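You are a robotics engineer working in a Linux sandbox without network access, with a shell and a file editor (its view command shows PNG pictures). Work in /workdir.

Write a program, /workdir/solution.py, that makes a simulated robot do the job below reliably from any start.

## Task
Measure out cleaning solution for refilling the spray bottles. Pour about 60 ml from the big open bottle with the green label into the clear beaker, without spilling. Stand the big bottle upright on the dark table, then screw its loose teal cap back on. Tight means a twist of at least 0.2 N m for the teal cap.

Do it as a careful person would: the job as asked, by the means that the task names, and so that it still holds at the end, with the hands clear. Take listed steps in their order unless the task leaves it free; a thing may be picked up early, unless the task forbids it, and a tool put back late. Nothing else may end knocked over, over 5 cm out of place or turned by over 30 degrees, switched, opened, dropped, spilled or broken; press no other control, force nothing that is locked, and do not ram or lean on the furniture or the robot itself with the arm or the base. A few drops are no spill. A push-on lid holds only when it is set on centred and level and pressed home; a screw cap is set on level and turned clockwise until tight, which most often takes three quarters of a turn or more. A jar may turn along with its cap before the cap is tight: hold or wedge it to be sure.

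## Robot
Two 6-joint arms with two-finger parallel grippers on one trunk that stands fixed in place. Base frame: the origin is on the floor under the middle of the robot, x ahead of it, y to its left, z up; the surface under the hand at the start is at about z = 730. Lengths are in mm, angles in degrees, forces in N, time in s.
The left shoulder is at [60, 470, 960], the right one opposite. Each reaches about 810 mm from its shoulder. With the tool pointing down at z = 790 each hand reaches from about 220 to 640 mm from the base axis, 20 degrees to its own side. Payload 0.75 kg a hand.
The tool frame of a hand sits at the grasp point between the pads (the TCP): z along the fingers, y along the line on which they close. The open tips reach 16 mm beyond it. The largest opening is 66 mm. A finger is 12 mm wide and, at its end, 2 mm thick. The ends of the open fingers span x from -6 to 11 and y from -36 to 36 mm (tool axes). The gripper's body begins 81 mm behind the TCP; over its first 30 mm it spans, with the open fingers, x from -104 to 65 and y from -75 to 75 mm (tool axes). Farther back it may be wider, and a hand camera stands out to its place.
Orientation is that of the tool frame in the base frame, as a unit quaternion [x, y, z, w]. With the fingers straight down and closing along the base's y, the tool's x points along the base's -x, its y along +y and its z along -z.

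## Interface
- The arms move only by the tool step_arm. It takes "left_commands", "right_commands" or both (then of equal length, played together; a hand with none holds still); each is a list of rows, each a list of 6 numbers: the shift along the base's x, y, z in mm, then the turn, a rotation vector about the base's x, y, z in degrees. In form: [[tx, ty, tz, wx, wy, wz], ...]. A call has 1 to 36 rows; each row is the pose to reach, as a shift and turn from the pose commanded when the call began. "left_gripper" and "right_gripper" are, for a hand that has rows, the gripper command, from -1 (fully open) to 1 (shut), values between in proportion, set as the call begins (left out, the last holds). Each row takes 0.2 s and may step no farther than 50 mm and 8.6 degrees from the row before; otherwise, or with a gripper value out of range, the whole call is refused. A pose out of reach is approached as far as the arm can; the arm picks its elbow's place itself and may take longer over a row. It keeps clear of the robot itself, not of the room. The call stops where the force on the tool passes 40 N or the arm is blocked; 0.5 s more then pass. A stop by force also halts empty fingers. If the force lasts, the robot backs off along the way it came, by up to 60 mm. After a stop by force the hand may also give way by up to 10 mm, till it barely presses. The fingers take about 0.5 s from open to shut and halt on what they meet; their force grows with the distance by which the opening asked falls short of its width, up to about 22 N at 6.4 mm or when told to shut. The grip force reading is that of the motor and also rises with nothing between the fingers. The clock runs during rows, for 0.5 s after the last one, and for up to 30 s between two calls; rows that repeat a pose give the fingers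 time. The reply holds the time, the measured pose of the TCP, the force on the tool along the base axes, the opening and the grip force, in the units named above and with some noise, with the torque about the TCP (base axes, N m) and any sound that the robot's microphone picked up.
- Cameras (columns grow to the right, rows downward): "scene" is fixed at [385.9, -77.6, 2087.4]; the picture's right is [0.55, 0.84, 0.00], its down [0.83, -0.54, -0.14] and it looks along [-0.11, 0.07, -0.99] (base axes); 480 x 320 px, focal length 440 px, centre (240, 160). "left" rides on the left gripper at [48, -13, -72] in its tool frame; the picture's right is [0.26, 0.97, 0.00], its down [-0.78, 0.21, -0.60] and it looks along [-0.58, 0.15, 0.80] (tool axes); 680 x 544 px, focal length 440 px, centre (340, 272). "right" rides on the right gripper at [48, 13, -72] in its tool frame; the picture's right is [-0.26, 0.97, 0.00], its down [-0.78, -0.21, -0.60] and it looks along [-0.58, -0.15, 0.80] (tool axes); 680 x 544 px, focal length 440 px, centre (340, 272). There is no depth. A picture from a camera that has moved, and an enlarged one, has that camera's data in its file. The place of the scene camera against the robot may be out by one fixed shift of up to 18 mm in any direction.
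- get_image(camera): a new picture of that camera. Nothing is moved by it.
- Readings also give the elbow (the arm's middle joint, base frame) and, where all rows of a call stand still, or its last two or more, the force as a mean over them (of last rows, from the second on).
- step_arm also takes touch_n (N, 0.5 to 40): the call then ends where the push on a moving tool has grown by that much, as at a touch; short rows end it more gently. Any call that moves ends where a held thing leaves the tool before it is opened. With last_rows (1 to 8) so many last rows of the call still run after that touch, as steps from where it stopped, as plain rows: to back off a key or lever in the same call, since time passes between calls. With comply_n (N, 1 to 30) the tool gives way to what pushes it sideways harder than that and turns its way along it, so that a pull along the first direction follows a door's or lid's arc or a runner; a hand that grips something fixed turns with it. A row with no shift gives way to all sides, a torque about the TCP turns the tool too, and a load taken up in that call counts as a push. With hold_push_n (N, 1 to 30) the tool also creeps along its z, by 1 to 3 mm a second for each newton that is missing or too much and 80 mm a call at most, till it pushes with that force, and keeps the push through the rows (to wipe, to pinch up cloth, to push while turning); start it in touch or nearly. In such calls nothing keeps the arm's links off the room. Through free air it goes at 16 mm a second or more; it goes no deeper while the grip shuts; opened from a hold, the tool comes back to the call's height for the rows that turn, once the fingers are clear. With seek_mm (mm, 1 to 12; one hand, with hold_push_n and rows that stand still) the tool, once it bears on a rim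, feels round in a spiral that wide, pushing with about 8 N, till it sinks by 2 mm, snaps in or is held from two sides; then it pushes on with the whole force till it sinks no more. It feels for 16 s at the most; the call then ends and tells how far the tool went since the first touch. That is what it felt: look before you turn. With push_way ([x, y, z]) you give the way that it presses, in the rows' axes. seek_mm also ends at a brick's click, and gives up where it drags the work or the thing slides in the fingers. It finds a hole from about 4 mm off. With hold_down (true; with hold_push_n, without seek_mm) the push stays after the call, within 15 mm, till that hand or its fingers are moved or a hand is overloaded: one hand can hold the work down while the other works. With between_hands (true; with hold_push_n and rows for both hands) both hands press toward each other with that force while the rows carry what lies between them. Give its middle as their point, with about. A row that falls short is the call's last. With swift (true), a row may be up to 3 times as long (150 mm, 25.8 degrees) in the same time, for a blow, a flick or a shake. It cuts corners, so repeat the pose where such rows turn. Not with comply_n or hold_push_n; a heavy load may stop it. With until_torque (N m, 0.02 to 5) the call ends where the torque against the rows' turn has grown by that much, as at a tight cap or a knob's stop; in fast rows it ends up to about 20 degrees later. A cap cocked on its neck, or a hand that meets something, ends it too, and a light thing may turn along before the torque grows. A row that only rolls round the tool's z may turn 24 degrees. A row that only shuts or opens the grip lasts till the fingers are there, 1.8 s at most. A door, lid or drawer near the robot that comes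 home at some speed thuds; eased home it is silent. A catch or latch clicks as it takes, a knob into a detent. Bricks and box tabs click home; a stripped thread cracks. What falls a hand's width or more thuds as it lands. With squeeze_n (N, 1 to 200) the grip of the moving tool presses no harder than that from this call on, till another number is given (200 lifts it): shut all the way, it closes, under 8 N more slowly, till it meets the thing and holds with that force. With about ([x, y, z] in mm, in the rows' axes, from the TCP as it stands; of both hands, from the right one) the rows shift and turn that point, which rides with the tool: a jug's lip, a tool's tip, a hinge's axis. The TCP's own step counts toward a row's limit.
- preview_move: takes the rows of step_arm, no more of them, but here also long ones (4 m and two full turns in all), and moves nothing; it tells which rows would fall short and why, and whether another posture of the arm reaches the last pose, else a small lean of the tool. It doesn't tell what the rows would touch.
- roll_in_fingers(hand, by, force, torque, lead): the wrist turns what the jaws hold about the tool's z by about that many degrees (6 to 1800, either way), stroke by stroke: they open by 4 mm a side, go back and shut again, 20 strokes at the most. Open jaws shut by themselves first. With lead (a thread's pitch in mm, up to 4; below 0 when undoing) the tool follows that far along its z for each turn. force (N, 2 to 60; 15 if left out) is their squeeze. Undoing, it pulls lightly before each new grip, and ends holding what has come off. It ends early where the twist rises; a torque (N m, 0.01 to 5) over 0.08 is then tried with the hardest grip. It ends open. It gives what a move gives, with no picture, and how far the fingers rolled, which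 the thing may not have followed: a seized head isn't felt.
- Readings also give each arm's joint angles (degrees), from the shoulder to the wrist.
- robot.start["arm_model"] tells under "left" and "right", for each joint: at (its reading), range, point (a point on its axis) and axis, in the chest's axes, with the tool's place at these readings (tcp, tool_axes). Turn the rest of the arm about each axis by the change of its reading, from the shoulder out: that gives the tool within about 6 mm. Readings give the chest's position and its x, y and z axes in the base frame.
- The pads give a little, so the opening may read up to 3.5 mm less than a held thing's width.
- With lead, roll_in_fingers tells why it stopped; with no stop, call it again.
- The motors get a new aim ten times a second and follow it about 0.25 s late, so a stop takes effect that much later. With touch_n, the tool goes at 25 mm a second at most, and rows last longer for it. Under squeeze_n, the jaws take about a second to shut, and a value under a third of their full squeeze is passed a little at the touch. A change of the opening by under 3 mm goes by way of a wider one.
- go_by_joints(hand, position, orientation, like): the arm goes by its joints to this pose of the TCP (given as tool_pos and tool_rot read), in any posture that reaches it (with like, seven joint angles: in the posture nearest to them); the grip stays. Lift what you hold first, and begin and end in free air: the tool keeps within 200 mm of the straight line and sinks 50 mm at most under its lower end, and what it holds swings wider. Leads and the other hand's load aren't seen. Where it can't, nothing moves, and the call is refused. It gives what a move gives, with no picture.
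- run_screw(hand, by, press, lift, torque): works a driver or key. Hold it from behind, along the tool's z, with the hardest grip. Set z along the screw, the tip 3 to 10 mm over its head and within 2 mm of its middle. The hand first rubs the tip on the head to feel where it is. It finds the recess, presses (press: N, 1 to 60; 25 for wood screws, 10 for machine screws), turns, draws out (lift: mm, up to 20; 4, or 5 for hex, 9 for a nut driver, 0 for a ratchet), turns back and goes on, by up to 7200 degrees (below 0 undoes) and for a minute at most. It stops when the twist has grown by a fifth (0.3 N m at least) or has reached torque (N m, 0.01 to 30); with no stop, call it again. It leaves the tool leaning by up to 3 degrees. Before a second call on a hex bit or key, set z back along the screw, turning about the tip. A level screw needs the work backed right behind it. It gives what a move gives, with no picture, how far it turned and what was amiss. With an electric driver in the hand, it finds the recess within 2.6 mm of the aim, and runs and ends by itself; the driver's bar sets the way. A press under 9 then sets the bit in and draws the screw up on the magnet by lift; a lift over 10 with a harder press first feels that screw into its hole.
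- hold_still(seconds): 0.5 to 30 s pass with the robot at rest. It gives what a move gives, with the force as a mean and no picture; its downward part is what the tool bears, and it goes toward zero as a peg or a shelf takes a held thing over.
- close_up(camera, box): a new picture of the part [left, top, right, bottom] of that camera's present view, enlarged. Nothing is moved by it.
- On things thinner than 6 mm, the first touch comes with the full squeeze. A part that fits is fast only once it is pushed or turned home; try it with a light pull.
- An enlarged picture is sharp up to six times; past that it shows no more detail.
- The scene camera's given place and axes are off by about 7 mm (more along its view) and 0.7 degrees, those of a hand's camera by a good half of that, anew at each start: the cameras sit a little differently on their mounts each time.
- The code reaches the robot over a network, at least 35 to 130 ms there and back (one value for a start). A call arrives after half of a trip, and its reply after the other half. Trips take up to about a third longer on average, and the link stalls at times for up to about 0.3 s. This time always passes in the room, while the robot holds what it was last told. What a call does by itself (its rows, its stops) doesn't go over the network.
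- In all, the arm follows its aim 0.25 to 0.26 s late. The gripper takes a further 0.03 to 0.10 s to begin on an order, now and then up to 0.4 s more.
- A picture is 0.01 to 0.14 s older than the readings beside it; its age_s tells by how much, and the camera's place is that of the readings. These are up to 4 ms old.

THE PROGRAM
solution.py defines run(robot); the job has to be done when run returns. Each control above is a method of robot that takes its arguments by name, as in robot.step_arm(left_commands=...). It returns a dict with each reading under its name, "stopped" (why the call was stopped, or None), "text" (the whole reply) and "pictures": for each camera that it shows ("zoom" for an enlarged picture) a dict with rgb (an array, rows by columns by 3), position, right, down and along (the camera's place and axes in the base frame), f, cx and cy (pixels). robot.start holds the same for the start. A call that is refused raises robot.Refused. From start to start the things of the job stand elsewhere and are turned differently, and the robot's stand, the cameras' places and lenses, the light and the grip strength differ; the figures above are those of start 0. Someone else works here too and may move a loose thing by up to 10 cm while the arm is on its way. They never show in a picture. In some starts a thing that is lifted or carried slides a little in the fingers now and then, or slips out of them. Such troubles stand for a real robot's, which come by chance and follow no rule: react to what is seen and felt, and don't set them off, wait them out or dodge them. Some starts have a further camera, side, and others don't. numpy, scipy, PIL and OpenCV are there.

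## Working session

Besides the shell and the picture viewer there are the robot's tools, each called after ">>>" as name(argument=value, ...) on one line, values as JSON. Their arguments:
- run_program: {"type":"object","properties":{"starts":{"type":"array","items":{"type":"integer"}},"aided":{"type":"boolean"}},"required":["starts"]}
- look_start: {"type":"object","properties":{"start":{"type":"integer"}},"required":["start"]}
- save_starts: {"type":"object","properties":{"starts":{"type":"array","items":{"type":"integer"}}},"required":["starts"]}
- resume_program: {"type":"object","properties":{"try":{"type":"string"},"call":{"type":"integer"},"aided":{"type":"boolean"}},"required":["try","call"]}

Start 0 reads:
time_s: 0.0
left_tool_pos: [353.2, 26.7, 1028.2]
left_tool_rot: [0.001, 1.0, 0.007, -0.004]
left_wrist_force: [-0.2, 0.1, 0.5]
left_torque: [0.02, 0.04, -0.01]
left_width: 66.2
left_gripper_force: 0.1
left_joint angles: [56.5, 43.0, 0.0, 29.6, 0.0, 108.3, 56.4]
left_elbow: [198.0, 263.8, 1138.7]
right_tool_pos: [275.2, -223.5, 1161.4]
right_tool_rot: [0.0, 1.0, -0.003, -0.002]
right_wrist_force: [-0.2, 0.4, 0.0]
right_torque: [-0.02, -0.03, 0.03]
right_width: 66.0
right_gripper_force: 0.1
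right_joint angles: [49.0, -2.7, 0.0, 73.5, -0.1, 109.7, 48.8]
right_elbow: [89.6, -436.8, 1264.0]
chest position: [0.1, 0.0, 959.9]
chest axes: [[1.0, -0.0004, 0.0], [0.0004, 1.0, 0.0], [0.0, 0.0, 1.0]]
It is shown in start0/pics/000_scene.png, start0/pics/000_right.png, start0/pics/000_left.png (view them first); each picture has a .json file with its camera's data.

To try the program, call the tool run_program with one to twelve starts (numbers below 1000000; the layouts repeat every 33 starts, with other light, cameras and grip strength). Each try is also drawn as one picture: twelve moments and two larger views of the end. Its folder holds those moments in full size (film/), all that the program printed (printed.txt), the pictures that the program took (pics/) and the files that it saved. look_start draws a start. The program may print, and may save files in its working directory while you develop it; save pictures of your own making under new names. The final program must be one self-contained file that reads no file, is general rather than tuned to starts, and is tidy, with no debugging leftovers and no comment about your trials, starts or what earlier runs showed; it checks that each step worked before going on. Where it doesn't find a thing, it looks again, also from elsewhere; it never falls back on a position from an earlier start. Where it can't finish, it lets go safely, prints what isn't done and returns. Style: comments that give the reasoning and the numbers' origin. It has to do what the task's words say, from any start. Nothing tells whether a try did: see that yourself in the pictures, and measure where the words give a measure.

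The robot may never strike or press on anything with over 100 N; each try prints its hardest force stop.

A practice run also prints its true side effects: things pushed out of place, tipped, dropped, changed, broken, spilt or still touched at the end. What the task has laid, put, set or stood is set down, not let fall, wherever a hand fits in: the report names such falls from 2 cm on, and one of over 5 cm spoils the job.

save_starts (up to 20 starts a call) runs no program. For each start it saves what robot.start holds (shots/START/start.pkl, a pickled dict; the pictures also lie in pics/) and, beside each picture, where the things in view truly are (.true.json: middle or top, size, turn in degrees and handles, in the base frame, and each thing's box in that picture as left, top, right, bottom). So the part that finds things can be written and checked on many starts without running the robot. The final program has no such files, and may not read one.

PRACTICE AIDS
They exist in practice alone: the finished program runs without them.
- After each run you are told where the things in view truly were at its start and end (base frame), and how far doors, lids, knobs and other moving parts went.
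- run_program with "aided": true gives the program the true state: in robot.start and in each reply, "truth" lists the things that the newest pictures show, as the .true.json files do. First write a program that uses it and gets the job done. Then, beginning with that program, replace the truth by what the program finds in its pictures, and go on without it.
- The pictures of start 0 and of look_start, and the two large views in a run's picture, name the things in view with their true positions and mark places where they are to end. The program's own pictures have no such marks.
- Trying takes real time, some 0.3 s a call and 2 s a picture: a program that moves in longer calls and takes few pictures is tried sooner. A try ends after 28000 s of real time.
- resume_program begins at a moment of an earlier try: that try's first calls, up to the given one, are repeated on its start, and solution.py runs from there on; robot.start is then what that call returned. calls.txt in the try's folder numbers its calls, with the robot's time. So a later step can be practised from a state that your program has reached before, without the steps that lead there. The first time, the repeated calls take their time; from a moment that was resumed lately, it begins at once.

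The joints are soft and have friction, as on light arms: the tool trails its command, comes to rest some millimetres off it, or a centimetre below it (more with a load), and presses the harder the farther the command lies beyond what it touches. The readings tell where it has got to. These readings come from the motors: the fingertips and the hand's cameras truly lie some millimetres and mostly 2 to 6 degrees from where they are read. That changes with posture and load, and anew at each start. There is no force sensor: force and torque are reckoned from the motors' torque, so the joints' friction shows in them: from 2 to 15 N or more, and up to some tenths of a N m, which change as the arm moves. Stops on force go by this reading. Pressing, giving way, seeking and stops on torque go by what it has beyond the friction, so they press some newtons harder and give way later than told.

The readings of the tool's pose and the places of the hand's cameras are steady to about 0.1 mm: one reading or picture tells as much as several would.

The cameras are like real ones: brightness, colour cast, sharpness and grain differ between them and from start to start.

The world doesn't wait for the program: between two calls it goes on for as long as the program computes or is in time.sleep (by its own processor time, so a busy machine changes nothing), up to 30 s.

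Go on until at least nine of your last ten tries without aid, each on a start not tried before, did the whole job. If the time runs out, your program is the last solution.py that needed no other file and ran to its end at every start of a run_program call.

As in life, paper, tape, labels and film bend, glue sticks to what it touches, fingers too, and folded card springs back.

```bash
cd /workdir; ls -laR . | head -50; cat start0/pics/*.json; nproc; free -g; python3 -c "import sys, numpy, scipy, cv2; print(sys.version, numpy.__version__, scipy.__version__, cv2.__version__)"
```

```text
.:
total 16
drwxr-xr-x  4 agent agent 4096 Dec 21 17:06 .
drwxr-xr-x 22 root  root  4096 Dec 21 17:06 ..
drwxr-xr-x  2 agent agent 4096 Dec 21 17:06 pics
drwxr-xr-x  3 agent agent 4096 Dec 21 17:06 start0

./pics:
total 8
drwxr-xr-x 2 agent agent 4096 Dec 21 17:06 .
drwxr-xr-x 4 agent agent 4096 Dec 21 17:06 ..

./start0:
total 12
drwxr-xr-x 3 agent agent 4096 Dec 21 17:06 .
drwxr-xr-x 4 agent agent 4096 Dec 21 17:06 ..
drwxr-xr-x 2 agent agent 4096 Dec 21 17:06 pics

./start0/pics:
total 1036
drwxr-xr-x 2 agent agent   4096 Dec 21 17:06 .
drwxr-xr-x 3 agent agent   4096 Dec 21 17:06 ..
-rw-r--r-- 1 agent agent    192 Jan  1  1970 000_left.json
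-rw-r--r-- 1 agent agent 420154 Jan  1  1970 000_left.png
-rw-r--r-- 1 agent agent    196 Jan  1  1970 000_right.json
-rw-r--r-- 1 agent agent 395054 Jan  1  1970 000_right.png
-rw-r--r-- 1 agent agent    195 Jan  1  1970 000_scene.json
-rw-r--r-- 1 agent agent 219049 Jan  1  1970 000_scene.png
{"position": [306.3, 13.3, 1101.4], "right": [-0.2546, 0.9669, 0.015], "down": [0.7809, 0.1964, 0.5928], "along": [0.5704, 0.1626, -0.8051], "f": 439.5, "cx": 340.0, "cy": 272.0, "age_s": 0.1}{"position": [226.9, -208.4, 1232.5], "right": [0.2551, 0.9669, -0.0078], "down": [0.7776, -0.2004, 0.5959], "along": [0.5746, -0.158, -0.803], "f": 439.5, "cx": 340.0, "cy": 272.0, "age_s": 0.12}{"position": [385.9, -77.6, 2087.4], "right": [0.5466, 0.8374, 0.0], "down": [0.8297, -0.5415, -0.1355], "along": [-0.1135, 0.0741, -0.9908], "f": 439.6, "cx": 240.0, "cy": 160.0, "age_s": 0.104}2
               total        used        free      shared  buff/cache   available
Mem:               3           0           3           0           0           3
Swap:              0           0           0
3.13.15 (main, Aug  5 2026, 12:25:43) [GCC 15.3.0] 2.3.5 1.16.1 4.12.0
```

View /workdir/start0/pics/000_scene.png

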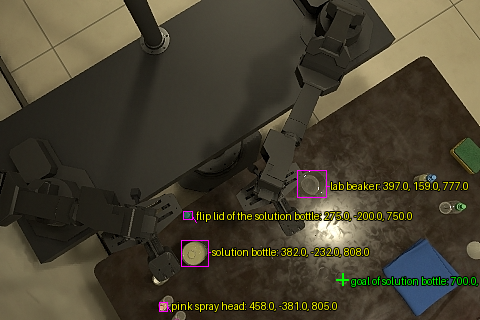

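View /workdir/start0/pics/000_left.png

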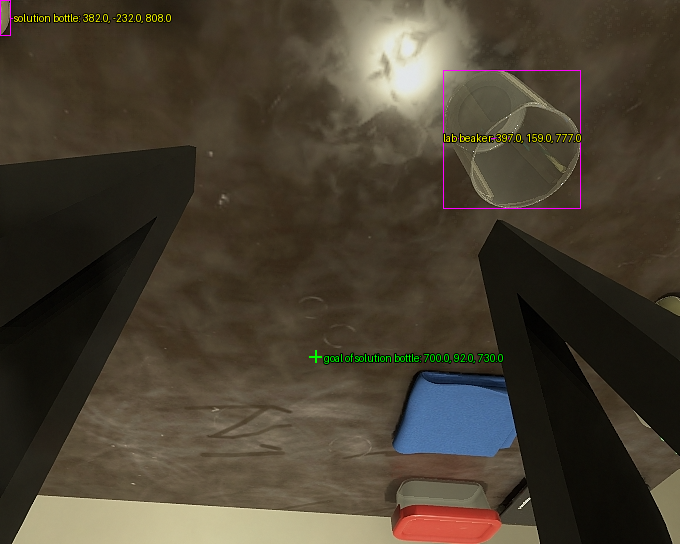

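View /workdir/start0/pics/000_right.png

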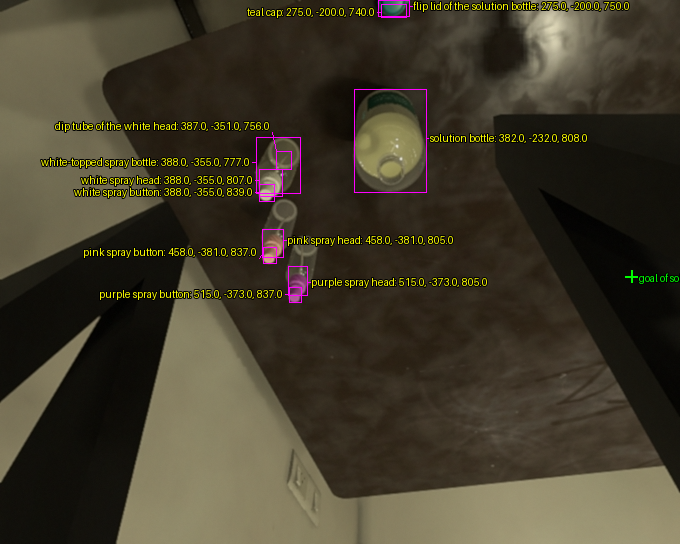

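>>> save_starts(starts=[0,1,2,3,4,5,6,7,8,9,10,11,12,13,14,15,16,17,18,19])

```text
shots/0: start.pkl, pics/000_scene.true.json, pics/000_right.true.json, pics/000_left.true.json
shots/1: start.pkl, pics/000_scene.true.json, pics/000_right.true.json, pics/000_left.true.json
shots/2: start.pkl, pics/000_scene.true.json, pics/000_right.true.json, pics/000_left.true.json
shots/3: start.pkl, pics/000_scene.true.json, pics/000_right.true.json, pics/000_left.true.json
shots/4: start.pkl, pics/000_scene.true.json, pics/000_right.true.json, pics/000_left.true.json
shots/5: start.pkl, pics/000_scene.true.json, pics/000_right.true.json, pics/000_left.true.json
shots/6: start.pkl, pics/000_scene.true.json, pics/000_right.true.json, pics/000_left.true.json
shots/7: start.pkl, pics/000_scene.true.json, pics/000_right.true.json, pics/000_left.true.json
shots/8: start.pkl, pics/000_scene.true.json, pics/000_right.true.json, pics/000_left.true.json
shots/9: start.pkl, pics/000_scene.true.json, pics/000_right.true.json, pics/000_left.true.json
shots/10: start.pkl, pics/000_scene.true.json, pics/000_right.true.json, pics/000_left.true.json
shots/11: start.pkl, pics/000_scene.true.json, pics/000_right.true.json, pics/000_left.true.json
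shots/12: start.pkl, pics/000_scene.true.json, pics/000_right.true.json, pics/000_left.true.json
shots/13: start.pkl, pics/000_scene.true.json, pics/000_right.true.json, pics/000_left.true.json
shots/14: start.pkl, pics/000_scene.true.json, pics/000_right.true.json, pics/000_left.true.json
shots/15: start.pkl, pics/000_scene.true.json, pics/000_right.true.json, pics/000_left.true.json
shots/16: start.pkl, pics/000_scene.true.json, pics/000_right.true.json, pics/000_left.true.json
shots/17: start.pkl, pics/000_scene.true.json, pics/000_right.true.json, pics/000_left.true.json
shots/18: start.pkl, pics/000_scene.true.json, pics/000_right.true.json, pics/000_left.true.json
shots/19: start.pkl, pics/000_scene.true.json, pics/000_right.true.json, pics/000_left.true.json, pics/000_side.true.json
```

>>> look_start(start=1)

```text
time_s: 0.0
left_tool_pos: [334.7, 115.4, 1031.0]
left_tool_rot: [0.001, 1.0, 0.004, -0.004]
left_wrist_force: [0.1, -0.1, 0.6]
left_torque: [0.04, 0.05, 0.01]
left_width: 66.1
left_gripper_force: 0.1
left_joint angles: [52.2, 18.3, 0.0, 70.8, 0.0, 91.6, 52.1]
left_elbow: [153.4, 351.1, 1224.5]
right_tool_pos: [319.5, -152.6, 1031.6]
right_tool_rot: [0.0, 1.0, -0.004, -0.003]
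right_wrist_force: [-0.3, -0.6, -1.0]
right_torque: [-0.04, 0.0, 0.0]
right_width: 65.9
right_gripper_force: 0.0
right_joint angles: [50.7, 10.3, 0.0, 82.2, 0.0, 88.1, 50.6]
right_elbow: [131.4, -382.8, 1241.7]
chest position: [0.1, 0.1, 959.9]
chest axes: [[1.0, -0.0004, 0.0], [0.0004, 1.0, 0.0], [0.0, 0.0, 1.0]]
pictures: runs/002_start1/pics/000_scene.png, runs/002_start1/pics/000_right.png, runs/002_start1/pics/000_left.png
```

```bash
cd /workdir; cat shots/0/pics/000_scene.true.json; echo; cat shots/0/pics/000_right.true.json; echo; python3 -c "
import pickle
s=pickle.load(open('shots/0/start.pkl','rb'))
for k,v in s.items():
    if k=='pictures':
        for c,p in v.items(): print(c,{a:(b if a!='rgb' else b.shape) for a,b in p.items()})
    else: print(k,repr(v))
"
```

```text
{"time_s": 0.0, "things": [{"name": "solution bottle", "centre": [382.0, -232.0, 808.0], "size": [64.0, 64.0, 156.0], "yaw": 160.0, "tilt": 0, "foot_top_z": [730.0, 885.0], "box": [181, 240, 208, 266]}, {"name": "lab beaker", "centre": [397.0, 159.0, 777.0], "size": [75.0, 71.0, 95.0], "yaw": 18.0, "tilt": 0, "foot_top_z": [730.0, 825.0], "box": [297, 170, 326, 197]}, {"name": "dark table", "top": [700.0, 92.0, 730.0], "size": [860.0, 1200.0], "yaw": 180.0}, {"name": "white spray button", "centre": [388.0, -355.0, 839.0], "handles": [[388.0, -355.0, 845.0]], "moves": "slides", "axis": [0.0, 0.0, -1.0], "now": -0.0, "shut_open": [0.0, 5.0]}, {"name": "flip lid of the solution bottle", "centre": [275.0, -200.0, 750.0], "handles": [[275.0, -187.0, 747.0]], "moves": "turns", "axis": [1.0, 0.0, 0.0], "pivot": [275.0, -213.0, 745.0], "now": -0.0, "shut_open": [0.0, 150.0], "box": [183, 211, 192, 219]}, {"name": "teal cap", "centre": [275.0, -200.0, 740.0], "size": [26.0, 26.0, 20.0], "yaw": 180.0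, "tilt": 0, "foot_top_z": [730.0, 750.0]}, {"name": "white spray head", "centre": [388.0, -355.0, 807.0], "size": [21.0, 21.0, 51.0], "yaw": 70.0, "tilt": 0, "foot_top_z": [782.0, 833.0]}, {"name": "pink spray button", "centre": [458.0, -381.0, 837.0], "handles": [[458.0, -381.0, 843.0]], "moves": "slides", "axis": [0.0, 0.0, -1.0], "now": -0.0, "shut_open": [0.0, 5.0]}, {"name": "pink spray head", "centre": [458.0, -381.0, 805.0], "size": [21.0, 21.0, 51.0], "yaw": -140.0, "tilt": 0, "foot_top_z": [780.0, 831.0], "box": [159, 302, 167, 311]}, {"name": "purple spray button", "centre": [515.0, -373.0, 837.0], "handles": [[515.0, -373.0, 843.0]], "moves": "slides", "axis": [0.0, 0.0, -1.0], "now": -0.0, "shut_open": [0.0, 5.0]}, {"name": "white-topped spray bottle", "centre": [388.0, -355.0, 777.0], "size": [38.0, 38.0, 94.0], "yaw": 70.0, "tilt": 0, "foot_top_z": [730.0, 824.0]}, {"name": "dip tube of the white head", "centre": [387.0, -351.0, 756.0], "moves": "turns", "axis": [0.98, 0.17, 0.0], "pivot": [388.0, -355.0, 782.0], "now": -0.1, "shut_open": [-32.0, 32.0]}, {"name": "purple spray head", "centre": [515.0, -373.0, 805.0], "size": [21.0, 21.0, 51.0], "yaw": -30.0, "tilt": 0, "foot_top_z": [780.0, 831.0]}]}
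{"time_s": 0.0, "things": [{"name": "solution bottle", "centre": [382.0, -232.0, 808.0], "size": [64.0, 64.0, 156.0], "yaw": 160.0, "tilt": 0, "foot_top_z": [730.0, 885.0], "box": [354, 89, 426, 192]}, {"name": "lab beaker", "centre": [397.0, 159.0, 777.0], "size": [75.0, 71.0, 95.0], "yaw": 18.0, "tilt": 0, "foot_top_z": [730.0, 825.0]}, {"name": "dark table", "top": [700.0, 92.0, 730.0], "size": [860.0, 1200.0], "yaw": 180.0}, {"name": "white spray button", "centre": [388.0, -355.0, 839.0], "handles": [[388.0, -355.0, 845.0]], "moves": "slides", "axis": [0.0, 0.0, -1.0], "now": -0.0, "shut_open": [0.0, 5.0], "box": [259, 184, 274, 201]}, {"name": "flip lid of the solution bottle", "centre": [275.0, -200.0, 750.0], "handles": [[275.0, -187.0, 747.0]], "moves": "turns", "axis": [1.0, 0.0, 0.0], "pivot": [275.0, -213.0, 745.0], "now": -0.0, "shut_open": [0.0, 150.0], "box": [378, 0, 409, 16]}, {"name": "teal cap", "centre": [275.0, -200.0, 740.0], "size": [26.0, 26.0, 20.0], "yaw": 180.0, "tilt": 0, "foot_top_z": [730.0, 750.0], "box": [381, 4, 406, 17]}, {"name": "white spray head", "centre": [388.0, -355.0, 807.0], "size": [21.0, 21.0, 51.0], "yaw": 70.0, "tilt": 0, "foot_top_z": [782.0, 833.0], "box": [259, 169, 282, 196]}, {"name": "pink spray button", "centre": [458.0, -381.0, 837.0], "handles": [[458.0, -381.0, 843.0]], "moves": "slides", "axis": [0.0, 0.0, -1.0], "now": -0.0, "shut_open": [0.0, 5.0], "box": [263, 247, 276, 263]}, {"name": "pink spray head", "centre": [458.0, -381.0, 805.0], "size": [21.0, 21.0, 51.0], "yaw": -140.0, "tilt": 0, "foot_top_z": [780.0, 831.0], "box": [262, 229, 283, 257]}, {"name": "purple spray button", "centre": [515.0, -373.0, 837.0], "handles": [[515.0, -373.0, 843.0]], "moves": "slides", "axis": [0.0, 0.0, -1.0], "now": -0.0, "shut_open":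 [0.0, 5.0], "box": [289, 287, 301, 302]}, {"name": "white-topped spray bottle", "centre": [388.0, -355.0, 777.0], "size": [38.0, 38.0, 94.0], "yaw": 70.0, "tilt": 0, "foot_top_z": [730.0, 824.0], "box": [256, 137, 300, 193]}, {"name": "dip tube of the white head", "centre": [387.0, -351.0, 756.0], "moves": "turns", "axis": [0.98, 0.17, 0.0], "pivot": [388.0, -355.0, 782.0], "now": -0.1, "shut_open": [-32.0, 32.0], "box": [276, 151, 291, 169]}, {"name": "purple spray head", "centre": [515.0, -373.0, 805.0], "size": [21.0, 21.0, 51.0], "yaw": -30.0, "tilt": 0, "foot_top_z": [780.0, 831.0], "box": [288, 266, 307, 295]}]}
stopped None
text 'time_s: 0.0\nleft_tool_pos: [353.2, 26.7, 1028.2]\nleft_tool_rot: [0.001, 1.0, 0.007, -0.004]\nleft_wrist_force: [-0.2, 0.1, 0.5]\nleft_torque: [0.02, 0.04, -0.01]\nleft_width: 66.2\nleft_gripper_force: 0.1\nleft_joint angles: [56.5, 43.0, 0.0, 29.6, 0.0, 108.3, 56.4]\nleft_elbow: [198.0, 263.8, 1138.7]\nright_tool_pos: [275.2, -223.5, 1161.4]\nright_tool_rot: [0.0, 1.0, -0.003, -0.002]\nright_wrist_force: [-0.2, 0.4, 0.0]\nright_torque: [-0.02, -0.03, 0.03]\nright_width: 66.0\nright_gripper_force: 0.1\nright_joint angles: [49.0, -2.7, 0.0, 73.5, -0.1, 109.7, 48.8]\nright_elbow: [89.6, -436.8, 1264.0]\nchest position: [0.1, 0.0, 959.9]\nchest axes: [[1.0, -0.0004, 0.0], [0.0004, 1.0, 0.0], [0.0, 0.0, 1.0]]'
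time_s 0.0
left_tool_pos [353.2, 26.7, 1028.2]
left_tool_rot [0.001, 1.0, 0.007, -0.004]
left_wrist_force [-0.2, 0.1, 0.5]
left_torque [0.02, 0.04, -0.01]
left_width 66.2
left_gripper_force 0.1
left_joint angles [56.5, 43.0, 0.0, 29.6, 0.0, 108.3, 56.4]
left_elbow [198.0, 263.8, 1138.7]
right_tool_pos [275.2, -223.5, 1161.4]
right_tool_rot [0.0, 1.0, -0.003, -0.002]
right_wrist_force [-0.2, 0.4, 0.0]
right_torque [-0.02, -0.03, 0.03]
right_width 66.0
right_gripper_force 0.1
right_joint angles [49.0, -2.7, 0.0, 73.5, -0.1, 109.7, 48.8]
right_elbow [89.6, -436.8, 1264.0]
chest position [0.1, 0.0, 959.9]
chest axes [[1.0, -0.0004, 0.0], [0.0004, 1.0, 0.0], [0.0, 0.0, 1.0]]
scene {'position': array([ 385.9,  -77.6, 2087.4]), 'right': array([0.5466, 0.8374, 0.    ]), 'down': array([ 0.8297, -0.5415, -0.1355]), 'along': array([-0.1135,  0.0741, -0.9908]), 'f': 439.6, 'cx': 240.0, 'cy': 160.0, 'age_s': 0.104, 'rgb': (320, 480, 3)}
right {'position': array([ 226.9, -208.4, 1232.5]), 'right': array([ 0.2551,  0.9669, -0.0078]), 'down': array([ 0.7776, -0.2004,  0.5959]), 'along': array([ 0.5746, -0.158 , -0.803 ]), 'f': 439.5, 'cx': 340.0, 'cy': 272.0, 'age_s': 0.12, 'rgb': (544, 680, 3)}
left {'position': array([ 306.3,   13.3, 1101.4]), 'right': array([-0.2546,  0.9669,  0.015 ]), 'down': array([0.7809, 0.1964, 0.5928]), 'along': array([ 0.5704,  0.1626, -0.8051]), 'f': 439.5, 'cx': 340.0, 'cy': 272.0, 'age_s': 0.1, 'rgb': (544, 680, 3)}
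arm_model {'left': {'at': [56.49, 43.04, 0.0, 29.62, 0.0, 108.26, 56.37], 'range': [[-175.0, 175.0], [-104.0, 70.0], [0.0, 0.0], [2.0, 178.0], [-175.0, 175.0], [-105.0, 126.0], [-175.0, 175.0]], 'point': [[60.0, 470.0, -48.1], [60.0, 470.0, 0.0], [60.0, 470.0, 0.0], [197.1, 263.0, 178.6], [302.4, 103.8, 238.2], [355.1, 24.2, 268.0], [354.2, 25.6, 163.3]], 'axis': [[0.0, 0.0, -1.0], [0.8338, 0.552, 0.0], [0.0, 0.0, 0.0], [0.8338, 0.552, 0.0], [-0.5269, 0.7959, -0.298], [0.8338, 0.552, 0.0], [0.0089, -0.0134, 0.9999]], 'slides': [False, False, False, False, False, False, False], 'tcp': [353.4, 26.9, 68.3], 'tool_axes': [[-1.0, 0.0014, 0.0082], [0.0015, 0.9999, 0.0134], [-0.0081, 0.0134, -0.9999]]}, 'right': {'at': [48.96, -2.67, 0.0, 73.46, -0.11, 109.65, 48.83], 'range': [[-175.0, 175.0], [-104.0, 70.0], [0.0, 0.0], [2.0, 178.0], [-175.0, 175.0], [-105.0, 126.0], [-175.0, 175.0]], 'point': [[60.0, -470.0, -48.0], [60.0, -470.0, 0.0], [60.0, -470.0, 0.0], [89.9, -435.7, 302.4], [213.9, -293.2, 368.2], [275.9, -222.0, 401.1], [275.5, -222.7, 296.4]], 'axis': [[0.0, 0.0, 1.0], [-0.7542, 0.6566, 0.0], [0.0, 0.0, 0.0], [-0.7542, 0.6566, 0.0], [0.6201, 0.7122, 0.329], [-0.7538, 0.6571, -0.0019], [-0.0037, -0.0071, -1.0]], 'slides': [False, False, False, False, False, False, False], 'tcp': [275.2, -223.4, 201.4], 'tool_axes': [[-1.0, -0.0008, 0.0029], [-0.0008, 1.0, -0.0071], [-0.0029, -0.0071, -1.0]]}}
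```

View /workdir/runs/002_start1/pics/000_scene.png

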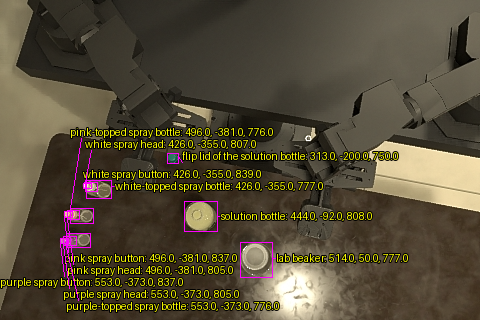

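>>> save_starts(starts=[20,21,22,23,24,25,26,27,28,29,30,31,32,33,34,35,36,37,38,39])

```text
shots/20: start.pkl, pics/000_scene.true.json, pics/000_right.true.json, pics/000_left.true.json, pics/000_side.true.json
shots/21: start.pkl, pics/000_scene.true.json, pics/000_right.true.json, pics/000_left.true.json
shots/22: start.pkl, pics/000_scene.true.json, pics/000_right.true.json, pics/000_left.true.json
shots/23: start.pkl, pics/000_scene.true.json, pics/000_right.true.json, pics/000_left.true.json
shots/24: start.pkl, pics/000_scene.true.json, pics/000_right.true.json, pics/000_left.true.json
shots/25: start.pkl, pics/000_scene.true.json, pics/000_right.true.json, pics/000_left.true.json, pics/000_side.true.json
shots/26: start.pkl, pics/000_scene.true.json, pics/000_right.true.json, pics/000_left.true.json
shots/27: start.pkl, pics/000_scene.true.json, pics/000_right.true.json, pics/000_left.true.json
shots/28: start.pkl, pics/000_scene.true.json, pics/000_right.true.json, pics/000_left.true.json
shots/29: start.pkl, pics/000_scene.true.json, pics/000_right.true.json, pics/000_left.true.json
shots/30: start.pkl, pics/000_scene.true.json, pics/000_right.true.json, pics/000_left.true.json
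shots/31: start.pkl, pics/000_scene.true.json, pics/000_right.true.json, pics/000_left.true.json
shots/32: start.pkl, pics/000_scene.true.json, pics/000_right.true.json, pics/000_left.true.json, pics/000_side.true.json
shots/33: start.pkl, pics/000_scene.true.json, pics/000_right.true.json, pics/000_left.true.json
shots/34: start.pkl, pics/000_scene.true.json, pics/000_right.true.json, pics/000_left.true.json
shots/35: start.pkl, pics/000_scene.true.json, pics/000_right.true.json, pics/000_left.true.json
shots/36: start.pkl, pics/000_scene.true.json, pics/000_right.true.json, pics/000_left.true.json
shots/37: start.pkl, pics/000_scene.true.json, pics/000_right.true.json, pics/000_left.true.json, pics/000_side.true.json
shots/38: start.pkl, pics/000_scene.true.json, pics/000_right.true.json, pics/000_left.true.json
shots/39: start.pkl, pics/000_scene.true.json, pics/000_right.true.json, pics/000_left.true.json
```

```bash
cd /workdir; mkdir -p dev; cat > dev/tab.py <<'E'
import json,glob,pickle,os
for s in sorted(int(x) for x in os.listdir('shots')):
    th={}
    for f in glob.glob(f'shots/{s}/pics/*.true.json'):
        for t in json.load(open(f))['things']: th[t['name']]=t
    st=pickle.load(open(f'shots/{s}/start.pkl','rb'))
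    def g(n):
        t=th.get(n)
        if not t: return '-'
        return f"{[int(x) for x in t.get('centre',t.get('top'))]} {[int(x) for x in t['size']]} y{int(t['yaw'])}"
    print(s,'B',g('solution bottle'),'K',g('lab beaker'),'C',g('teal cap'),'T',g('dark table'), list(st['pictures']))
    print('    ',[(n[:6],[int(x) for x in t['centre'][:2]]) for n,t in th.items() if 'spray head' in n], st['left_tool_pos'],st['right_tool_pos'],st['chest position'],st['pictures']['scene']['position'])
E
python3 dev/tab.py
```

```text
0 B [382, -232, 808] [64, 64, 156] y160 K [397, 159, 777] [75, 71, 95] y18 C [275, -200, 740] [26, 26, 20] y180 T [700, 92, 730] [860, 1200] y180 ['scene', 'right', 'left']
     [('white ', [388, -355]), ('pink s', [458, -381]), ('purple', [515, -373])] [353.2, 26.7, 1028.2] [275.2, -223.5, 1161.4] [0.1, 0.0, 959.9] [ 385.9  -77.6 2087.4]
1 B [444, -92, 808] [64, 64, 156] y36 K [514, 50, 777] [75, 71, 95] y-165 C [313, -200, 740] [26, 26, 20] y180 T [750, 92, 730] [860, 1200] y180 ['scene', 'right', 'left']
     [('white ', [426, -355]), ('pink s', [496, -381]), ('purple', [553, -373])] [334.7, 115.4, 1031.0] [319.5, -152.6, 1031.6] [0.1, 0.1, 959.9] [ 451.6    0.  1706.2]
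2 B [459, -59, 808] [64, 64, 156] y-94 K [373, 141, 777] [75, 71, 95] y-17 C - T [700, 92, 730] [860, 1200] y-180 ['scene', 'right', 'left']
     [('white ', [375, -355]), ('pink s', [445, -381]), ('purple', [502, -373])] [264.4, 120.7, 1079.4] [319.3, -153.0, 1031.9] [-0.0, -0.0, 960.1] [ 489.8  -25.  1669. ]
3 B [577, 126, 808] [64, 64, 156] y64 K [518, 255, 777] [75, 71, 95] y2 C [400, -20, 740] [26, 26, 20] y180 T [650, 92, 730] [860, 1200] y180 ['scene', 'right', 'left']
     [('white ', [512, -174]), ('pink s', [583, -201])] [295.8, 195.5, 1122.9] [289.2, -24.1, 1062.2] [-0.1, -0.1, 959.8] [ 503.2  104.3 1691.2]
4 B [254, -112, 808] [64, 64, 156] y-69 K [422, -11, 777] [75, 71, 95] y109 C - T [650, 92, 730] [860, 1200] y180 ['scene', 'right', 'left']
     [('white ', [381, -355]), ('pink s', [451, -381]), ('purple', [508, -373])] [349.7, 55.3, 1028.9] [307.3, -284.7, 1158.1] [0.1, 0.1, 960.1] [ 355.7 -128.1 1700.6]
5 B [455, -46, 808] [64, 64, 156] y141 K [488, 111, 777] [75, 71, 95] y78 C [400, -274, 740] [26, 26, 20] y180 T [650, 92, 730] [860, 1200] y180 ['scene', 'right', 'left']
     [] [271.4, 102.3, 1069.4] [263.3, -121.5, 1093.6] [0.0, 0.0, 960.0] [ 510.7 -118.1 1702.7]
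6 B [347, -70, 808] [64, 64, 156] y-16 K [378, 91, 777] [75, 71, 95] y-175 C - T [650, 92, 730] [860, 1200] y-180 ['scene', 'right', 'left']
     [('white ', [336, -355]), ('pink s', [406, -381]), ('purple', [463, -373])] [327.3, 135.4, 1030.5] [307.5, -175.2, 1068.2] [-0.2, 0.1, 960.2] [ 370.    -6.2 1693. ]
7 B [390, -83, 808] [64, 64, 156] y-25 K [543, 34, 777] [75, 71, 95] y166 C [318, -200, 740] [26, 26, 20] y180 T [650, 92, 730] [860, 1200] y180 ['scene', 'right', 'left']
     [('white ', [431, -355]), ('pink s', [501, -381]), ('purple', [558, -373])] [284.2, 56.8, 1073.2] [301.3, -186.8, 1117.3] [0.1, -0.0, 960.0] [ 442.   -70.4 1722.6]
8 B [540, -95, 808] [64, 64, 156] y31 K [523, 115, 777] [75, 71, 95] y165 C [400, -76, 740] [26, 26, 20] y-180 T [650, 92, 730] [860, 1200] y-180 ['scene', 'right', 'left']
     [('white ', [512, -231]), ('pink s', [583, -258]), ('purple', [639, -249])] [271.8, 100.4, 1075.0] [305.8, -179.4, 1094.7] [0.0, 0.0, 960.0] [ 460.3  -24.7 1698.1]
9 B [566, -197, 808] [64, 64, 156] y135 K [506, 14, 777] [75, 71, 95] y-178 C [400, -271, 740] [26, 26, 20] y-180 T [650, 92, 730] [860, 1200] y-180 ['scene', 'right', 'left']
     [('white ', [512, -426]), ('pink s', [583, -453]), ('purple', [639, -444])] [350.2, 53.1, 1028.9] [358.7, -291.3, 1070.6] [-0.1, 0.0, 959.9] [ 555.8 -112.3 2008.5]
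10 B [301, -118, 808] [64, 64, 156] y40 K [339, 33, 777] [75, 71, 95] y6 C [360, -200, 740] [26, 26, 20] y180 T [650, 92, 730] [860, 1200] y180 ['scene', 'right', 'left']
     [('white ', [472, -355]), ('pink s', [542, -381]), ('purple', [599, -373])] [348.9, 61.6, 1029.6] [314.4, -276.4, 1115.0] [0.1, -0.0, 959.9] [ 249.2 -140.6 1676.5]
11 B [592, -135, 808] [64, 64, 156] y70 K [546, 159, 777] [75, 71, 95] y143 C [450, -259, 740] [26, 26, 20] y180 T [700, 92, 730] [860, 1200] y180 ['scene', 'right', 'left']
     [('white ', [562, -414])] [280.2, 76.1, 1092.2] [318.9, -153.9, 1066.2] [0.1, -0.0, 959.9] [ 461.6 -135.1 2076.8]
12 B [527, -10, 808] [64, 64, 156] y-158 K [414, 119, 777] [75, 71, 95] y-52 C [400, -153, 740] [26, 26, 20] y-180 T [650, 92, 730] [860, 1200] y-180 ['scene', 'right', 'left']
     [('white ', [512, -308]), ('pink s', [583, -334]), ('purple', [639, -325])] [309.1, 173.9, 1111.6] [329.7, -128.9, 1030.6] [0.1, 0.1, 960.0] [ 507.4  -57.1 1652.5]
13 B [577, -213, 808] [64, 64, 156] y-92 K [607, 66, 777] [75, 71, 95] y129 C [480, -200, 740] [26, 26, 20] y-180 T [600, 92, 730] [860, 1200] y-180 ['scene', 'right', 'left']
     [('white ', [592, -355])] [338.4, 103.2, 1030.5] [304.1, -181.3, 1078.5] [0.0, 0.0, 959.9] [ 506.6 -224.9 1698.4]
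14 B [450, 129, 808] [64, 64, 156] y-92 K [339, 216, 777] [75, 71, 95] y116 C [400, -52, 740] [26, 26, 20] y180 T [650, 42, 730] [860, 1200] y180 ['scene', 'right', 'left']
     [('blue s', [520, 400]), ('white ', [512, -207]), ('green ', [630, 420]), ('pink s', [583, -234])] [362.2, 315.4, 1108.4] [290.0, -5.5, 1029.4] [-0.0, -0.1, 960.1] [ 426.8  144.3 1654. ]
15 B [412, 37, 808] [64, 64, 156] y-17 K [301, 321, 777] [75, 71, 95] y95 C [332, -21, 740] [26, 26, 20] y-135 T [430, 489, 730] [860, 1200] y-135 ['scene', 'right', 'left']
     [('white ', [521, -52]), ('pink s', [589, -20]), ('purple', [624, 26])] [284.9, 210.8, 1127.5] [287.2, -41.9, 1082.4] [0.1, -0.1, 960.3] [ 504.1  120.9 1685.3]
16 B [403, -159, 808] [64, 64, 156] y-113 K [447, 21, 777] [75, 71, 95] y-29 C - T [600, 92, 730] [860, 1200] y-180 ['scene', 'right', 'left']
     [('white ', [462, -409]), ('pink s', [533, -435]), ('purple', [589, -426])] [346.7, 72.5, 1029.7] [410.8, -316.3, 1031.5] [-0.0, -0.0, 959.9] [ 319.3 -168.  1708.2]
17 B [469, -26, 808] [64, 64, 156] y107 K [578, 117, 777] [75, 71, 95] y62 C [366, -200, 740] [26, 26, 20] y180 T [650, 92, 730] [860, 1200] y180 ['scene', 'right', 'left']
     [('white ', [479, -355])] [265.0, 119.2, 1068.9] [274.1, -93.9, 1096.2] [0.1, 0.0, 960.0] [ 498.9  -16.4 1740.4]
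18 B [571, -141, 808] [64, 64, 156] y-95 K [582, 3, 777] [75, 71, 95] y63 C [400, -263, 740] [26, 26, 20] y180 T [650, 92, 730] [860, 1200] y180 ['scene', 'right', 'left']
     [('white ', [512, -418])] [282.4, 67.2, 1094.8] [291.3, -202.3, 1128.9] [-0.0, -0.0, 960.0] [ 573.7  -83.7 1698.4]
19 B [409, -52, 808] [64, 64, 156] y8 K [585, -48, 777] [75, 71, 95] y-93 C [419, -200, 740] [26, 26, 20] y-180 T [700, 92, 730] [860, 1200] y-180 ['scene', 'right', 'left', 'side']
     [('white ', [532, -355])] [349.8, 53.2, 1028.7] [309.9, -171.4, 1105.1] [-0.1, -0.0, 960.0] [ 542.5  -38.5 1667. ]
20 B [575, -174, 808] [64, 64, 156] y-95 K [449, 28, 777] [75, 71, 95] y43 C [400, -266, 740] [26, 26, 20] y-180 T [650, 92, 730] [860, 1200] y-180 ['scene', 'right', 'left', 'side']
     [('white ', [512, -421]), ('pink s', [583, -448]), ('purple', [639, -439])] [341.8, 93.4, 1029.8] [360.3, -299.0, 1064.7] [0.1, -0.1, 959.9] [ 554.8 -164.5 1675.1]
21 B [405, -54, 808] [64, 64, 156] y-172 K [293, 114, 777] [75, 71, 95] y-128 C [274, -200, 740] [26, 26, 20] y-180 T [650, 92, 730] [860, 1200] y-180 ['scene', 'right', 'left']
     [('white ', [387, -355]), ('blue s', [520, 450])] [328.1, 134.3, 1030.8] [270.3, -105.4, 1073.1] [-0.1, -0.0, 960.0] [ 479.2 -121.5 1625.6]
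22 B [358, -26, 808] [64, 64, 156] y-93 K [527, 71, 777] [75, 71, 95] y7 C [391, -200, 740] [26, 26, 20] y180 T [600, 92, 730] [860, 1200] y180 ['scene', 'right', 'left']
     [('white ', [504, -355])] [339.4, 100.0, 1030.2] [262.2, -123.4, 1097.8] [-0.1, 0.1, 960.0] [ 362.9   35.9 1712.2]
23 B [450, -38, 808] [64, 64, 156] y50 K [592, 31, 777] [75, 71, 95] y-114 C [439, -200, 740] [26, 26, 20] y-180 T [650, 92, 730] [860, 1200] y-180 ['scene', 'right', 'left']
     [('white ', [551, -355])] [266.9, 114.1, 1080.2] [323.3, -145.0, 1065.6] [-0.1, 0.0, 960.1] [ 491.3 -115.2 1692.2]
24 B [447, -220, 808] [64, 64, 156] y-177 K [468, 8, 777] [75, 71, 95] y70 C [400, -302, 740] [26, 26, 20] y180 T [650, 92, 730] [860, 1200] y180 ['scene', 'right', 'left']
     [] [354.3, 17.5, 1029.0] [320.9, -268.6, 1121.4] [0.1, -0.0, 960.0] [ 503.8 -204.  1658.5]
25 B [509, 19, 808] [64, 64, 156] y-78 K [634, 112, 777] [75, 71, 95] y113 C [515, -200, 740] [26, 26, 20] y180 T [650, 92, 730] [860, 1200] y180 ['scene', 'right', 'left', 'side']
     [('blue s', [520, 450])] [317.7, 157.7, 1061.5] [272.5, -98.9, 1076.1] [-0.0, -0.0, 959.9] [ 567.1  230.6 1668. ]
26 B [395, -209, 808] [64, 64, 156] y-74 K [393, 13, 777] [75, 71, 95] y-36 C - T [650, 42, 730] [860, 1200] y180 ['scene', 'right', 'left']
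     [('white ', [512, -525]), ('pink s', [583, -552]), ('purple', [639, -543])] [289.9, 9.8, 1029.3] [395.0, -424.8, 1122.4] [0.0, 0.0, 959.9] [ 475.9 -164.6 1713.3]
27 B [587, -115, 808] [64, 64, 156] y149 K [562, 10, 777] [75, 71, 95] y95 C [577, -200, 740] [26, 26, 20] y180 T [650, 92, 730] [860, 1200] y180 ['scene', 'right', 'left']
     [] [346.6, 72.9, 1030.0] [332.8, -253.9, 1079.1] [0.2, 0.2, 960.2] [ 654.4  -94.8 1632.3]
28 B [425, -22, 808] [64, 64, 156] y-86 K [365, 99, 777] [75, 71, 95] y-166 C [350, -154, 740] [26, 26, 20] y180 T [600, 92, 730] [860, 1200] y180 ['scene', 'right', 'left']
     [('white ', [462, -309])] [267.6, 112.1, 1074.5] [272.7, -99.6, 1093.6] [-0.1, -0.0, 960.0] [ 506.7  -16.9 1611.5]
29 B [537, -95, 808] [64, 64, 156] y22 K [405, 205, 777] [75, 71, 95] y-36 C [317, -200, 740] [26, 26, 20] y180 T [750, 92, 730] [860, 1200] y-180 ['scene', 'right', 'left']
     [('white ', [430, -355]), ('pink s', [500, -381]), ('purple', [556, -373])] [322.7, 146.3, 1031.3] [325.3, -139.7, 1030.9] [-0.0, -0.2, 960.0] [ 517.6  -80.3 2072.1]
30 B [506, 74, 808] [64, 64, 156] y-153 K [601, 307, 777] [75, 71, 95] y126 C [450, -83, 740] [26, 26, 20] y180 T [700, 92, 730] [860, 1200] y180 ['scene', 'right', 'left']
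     [('white ', [562, -238]), ('blue s', [570, 450]), ('pink s', [633, -265])] [371.7, 240.2, 1071.2] [353.1, -33.0, 1029.1] [-0.0, -0.1, 960.0] [ 420.9  -22.6 2112.4]
31 B [474, -189, 808] [64, 64, 156] y105 K [422, 87, 777] [75, 71, 95] y-4 C [308, -200, 740] [26, 26, 20] y180 T [650, 92, 730] [860, 1200] y180 ['scene', 'right', 'left']
     [('white ', [421, -355]), ('pink s', [491, -381])] [285.9, 49.0, 1063.9] [278.3, -218.6, 1153.1] [0.1, 0.2, 960.0] [ 528.8 -155.1 1639.4]
32 B [367, -119, 808] [64, 64, 156] y155 K [543, 74, 777] [75, 71, 95] y83 C [328, -250, 740] [26, 26, 20] y-180 T [700, 42, 730] [860, 1200] y-180 ['scene', 'right', 'left', 'side']
     [('white ', [440, -405]), ('pink s', [510, -431]), ('purple', [567, -423])] [349.8, 55.1, 1028.7] [411.2, -331.8, 1072.3] [0.0, -0.1, 959.8] [   9.8 -306.4 2055.8]
33 B [382, -232, 808] [64, 64, 156] y160 K [397, 159, 777] [75, 71, 95] y18 C [275, -200, 740] [26, 26, 20] y180 T [700, 92, 730] [860, 1200] y-180 ['scene', 'right', 'left']
     [('white ', [388, -355]), ('pink s', [458, -381]), ('purple', [515, -373])] [282.5, 65.0, 1057.7] [290.0, -203.5, 1128.1] [-0.0, -0.0, 960.0] [ 419.1 -244.5 1695.2]
34 B [444, -92, 808] [64, 64, 156] y36 K [514, 50, 777] [75, 71, 95] y-165 C [313, -200, 740] [26, 26, 20] y180 T [750, 92, 730] [860, 1200] y180 ['scene', 'right', 'left']
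     [('white ', [426, -355]), ('pink s', [496, -381]), ('purple', [553, -373])] [334.1, 118.0, 1031.0] [298.5, -190.7, 1088.7] [-0.1, -0.2, 960.1] [ 510.   -16.7 1692.7]
35 B [459, -59, 808] [64, 64, 156] y-94 K [373, 141, 777] [75, 71, 95] y-17 C - T [700, 92, 730] [860, 1200] y-180 ['scene', 'right', 'left']
     [('white ', [375, -355]), ('pink s', [445, -381])] [331.2, 125.4, 1030.6] [332.8, -120.7, 1030.7] [0.0, -0.0, 960.0] [ 438.5 -193.5 1659.8]
36 B [577, 126, 808] [64, 64, 156] y64 K [518, 255, 777] [75, 71, 95] y2 C [400, -20, 740] [26, 26, 20] y180 T [650, 92, 730] [860, 1200] y180 ['scene', 'right', 'left']
     [('white ', [512, -174]), ('pink s', [583, -201]), ('blue s', [520, 450]), ('purple', [639, -192])] [345.7, 236.5, 1088.7] [353.8, -19.4, 1029.1] [0.0, 0.1, 960.1] [ 497.1   82.8 1691.9]
37 B [254, -112, 808] [64, 64, 156] y-69 K [422, -11, 777] [75, 71, 95] y109 C - T [650, 92, 730] [860, 1200] y180 ['scene', 'right', 'left', 'side']
     [('white ', [381, -355]), ('pink s', [451, -381]), ('purple', [508, -373])] [287.0, 39.8, 1057.4] [422.9, -288.1, 1031.2] [0.1, -0.1, 960.0] [  13.2 -175.4 1674.9]
38 B [455, -46, 808] [64, 64, 156] y141 K [488, 111, 777] [75, 71, 95] y78 C [400, -274, 740] [26, 26, 20] y180 T [650, 92, 730] [860, 1200] y180 ['scene', 'right', 'left']
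     [('white ', [512, -429])] [271.9, 101.4, 1069.0] [307.6, -175.8, 1085.7] [-0.1, -0.0, 960.0] [ 508.1   70.8 2053.9]
39 B [347, -70, 808] [64, 64, 156] y-16 K [378, 91, 777] [75, 71, 95] y-175 C - T [650, 92, 730] [860, 1200] y-180 ['scene', 'right', 'left']
     [('white ', [336, -355]), ('pink s', [406, -381]), ('purple', [463, -373])] [275.8, 90.1, 1097.1] [371.6, -191.0, 1030.4] [-0.1, 0.1, 960.1] [ 239.4  -94.3 1712.1]
```

```bash
cd /workdir; cat > dev/mont.py <<'E'
import pickle,sys,numpy as np,cv2
from PIL import Image
def mont(ims,cols,scale=1):
    h=max(i.shape[0] for i in ims); w=max(i.shape[1] for i in ims)
    rows=(len(ims)+cols-1)//cols
    M=np.zeros((rows*h,cols*w,3),np.uint8)
    for k,i in enumerate(ims):
        M[k//cols*h:k//cols*h+i.shape[0],k%cols*w:k%cols*w+i.shape[1]]=i
    if scale!=1: M=cv2.resize(M,None,fx=scale,fy=scale,interpolation=cv2.INTER_AREA)
    return M
if __name__=='__main__':
    cam=sys.argv[1]; ss=[int(x) for x in sys.argv[3:]]
    ims=[]
    for s in ss:
        st=pickle.load(open(f'shots/{s}/start.pkl','rb'))
        im=st['pictures'][cam]['rgb'].copy()
        cv2.putText(im,str(s),(5,20),0,0.7,(255,255,0),2); ims.append(im)
    Image.fromarray(mont(ims,4 if cam=='scene' else 3)).save(sys.argv[2])
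E
python3 dev/mont.py scene /tmp/a.png $(seq 0 15); python3 dev/mont.py scene /tmp/b.png $(seq 16 31);  python3 dev/mont.py right /tmp/c.png 1 2 3 5 6 7
```

```text
(no output)
```

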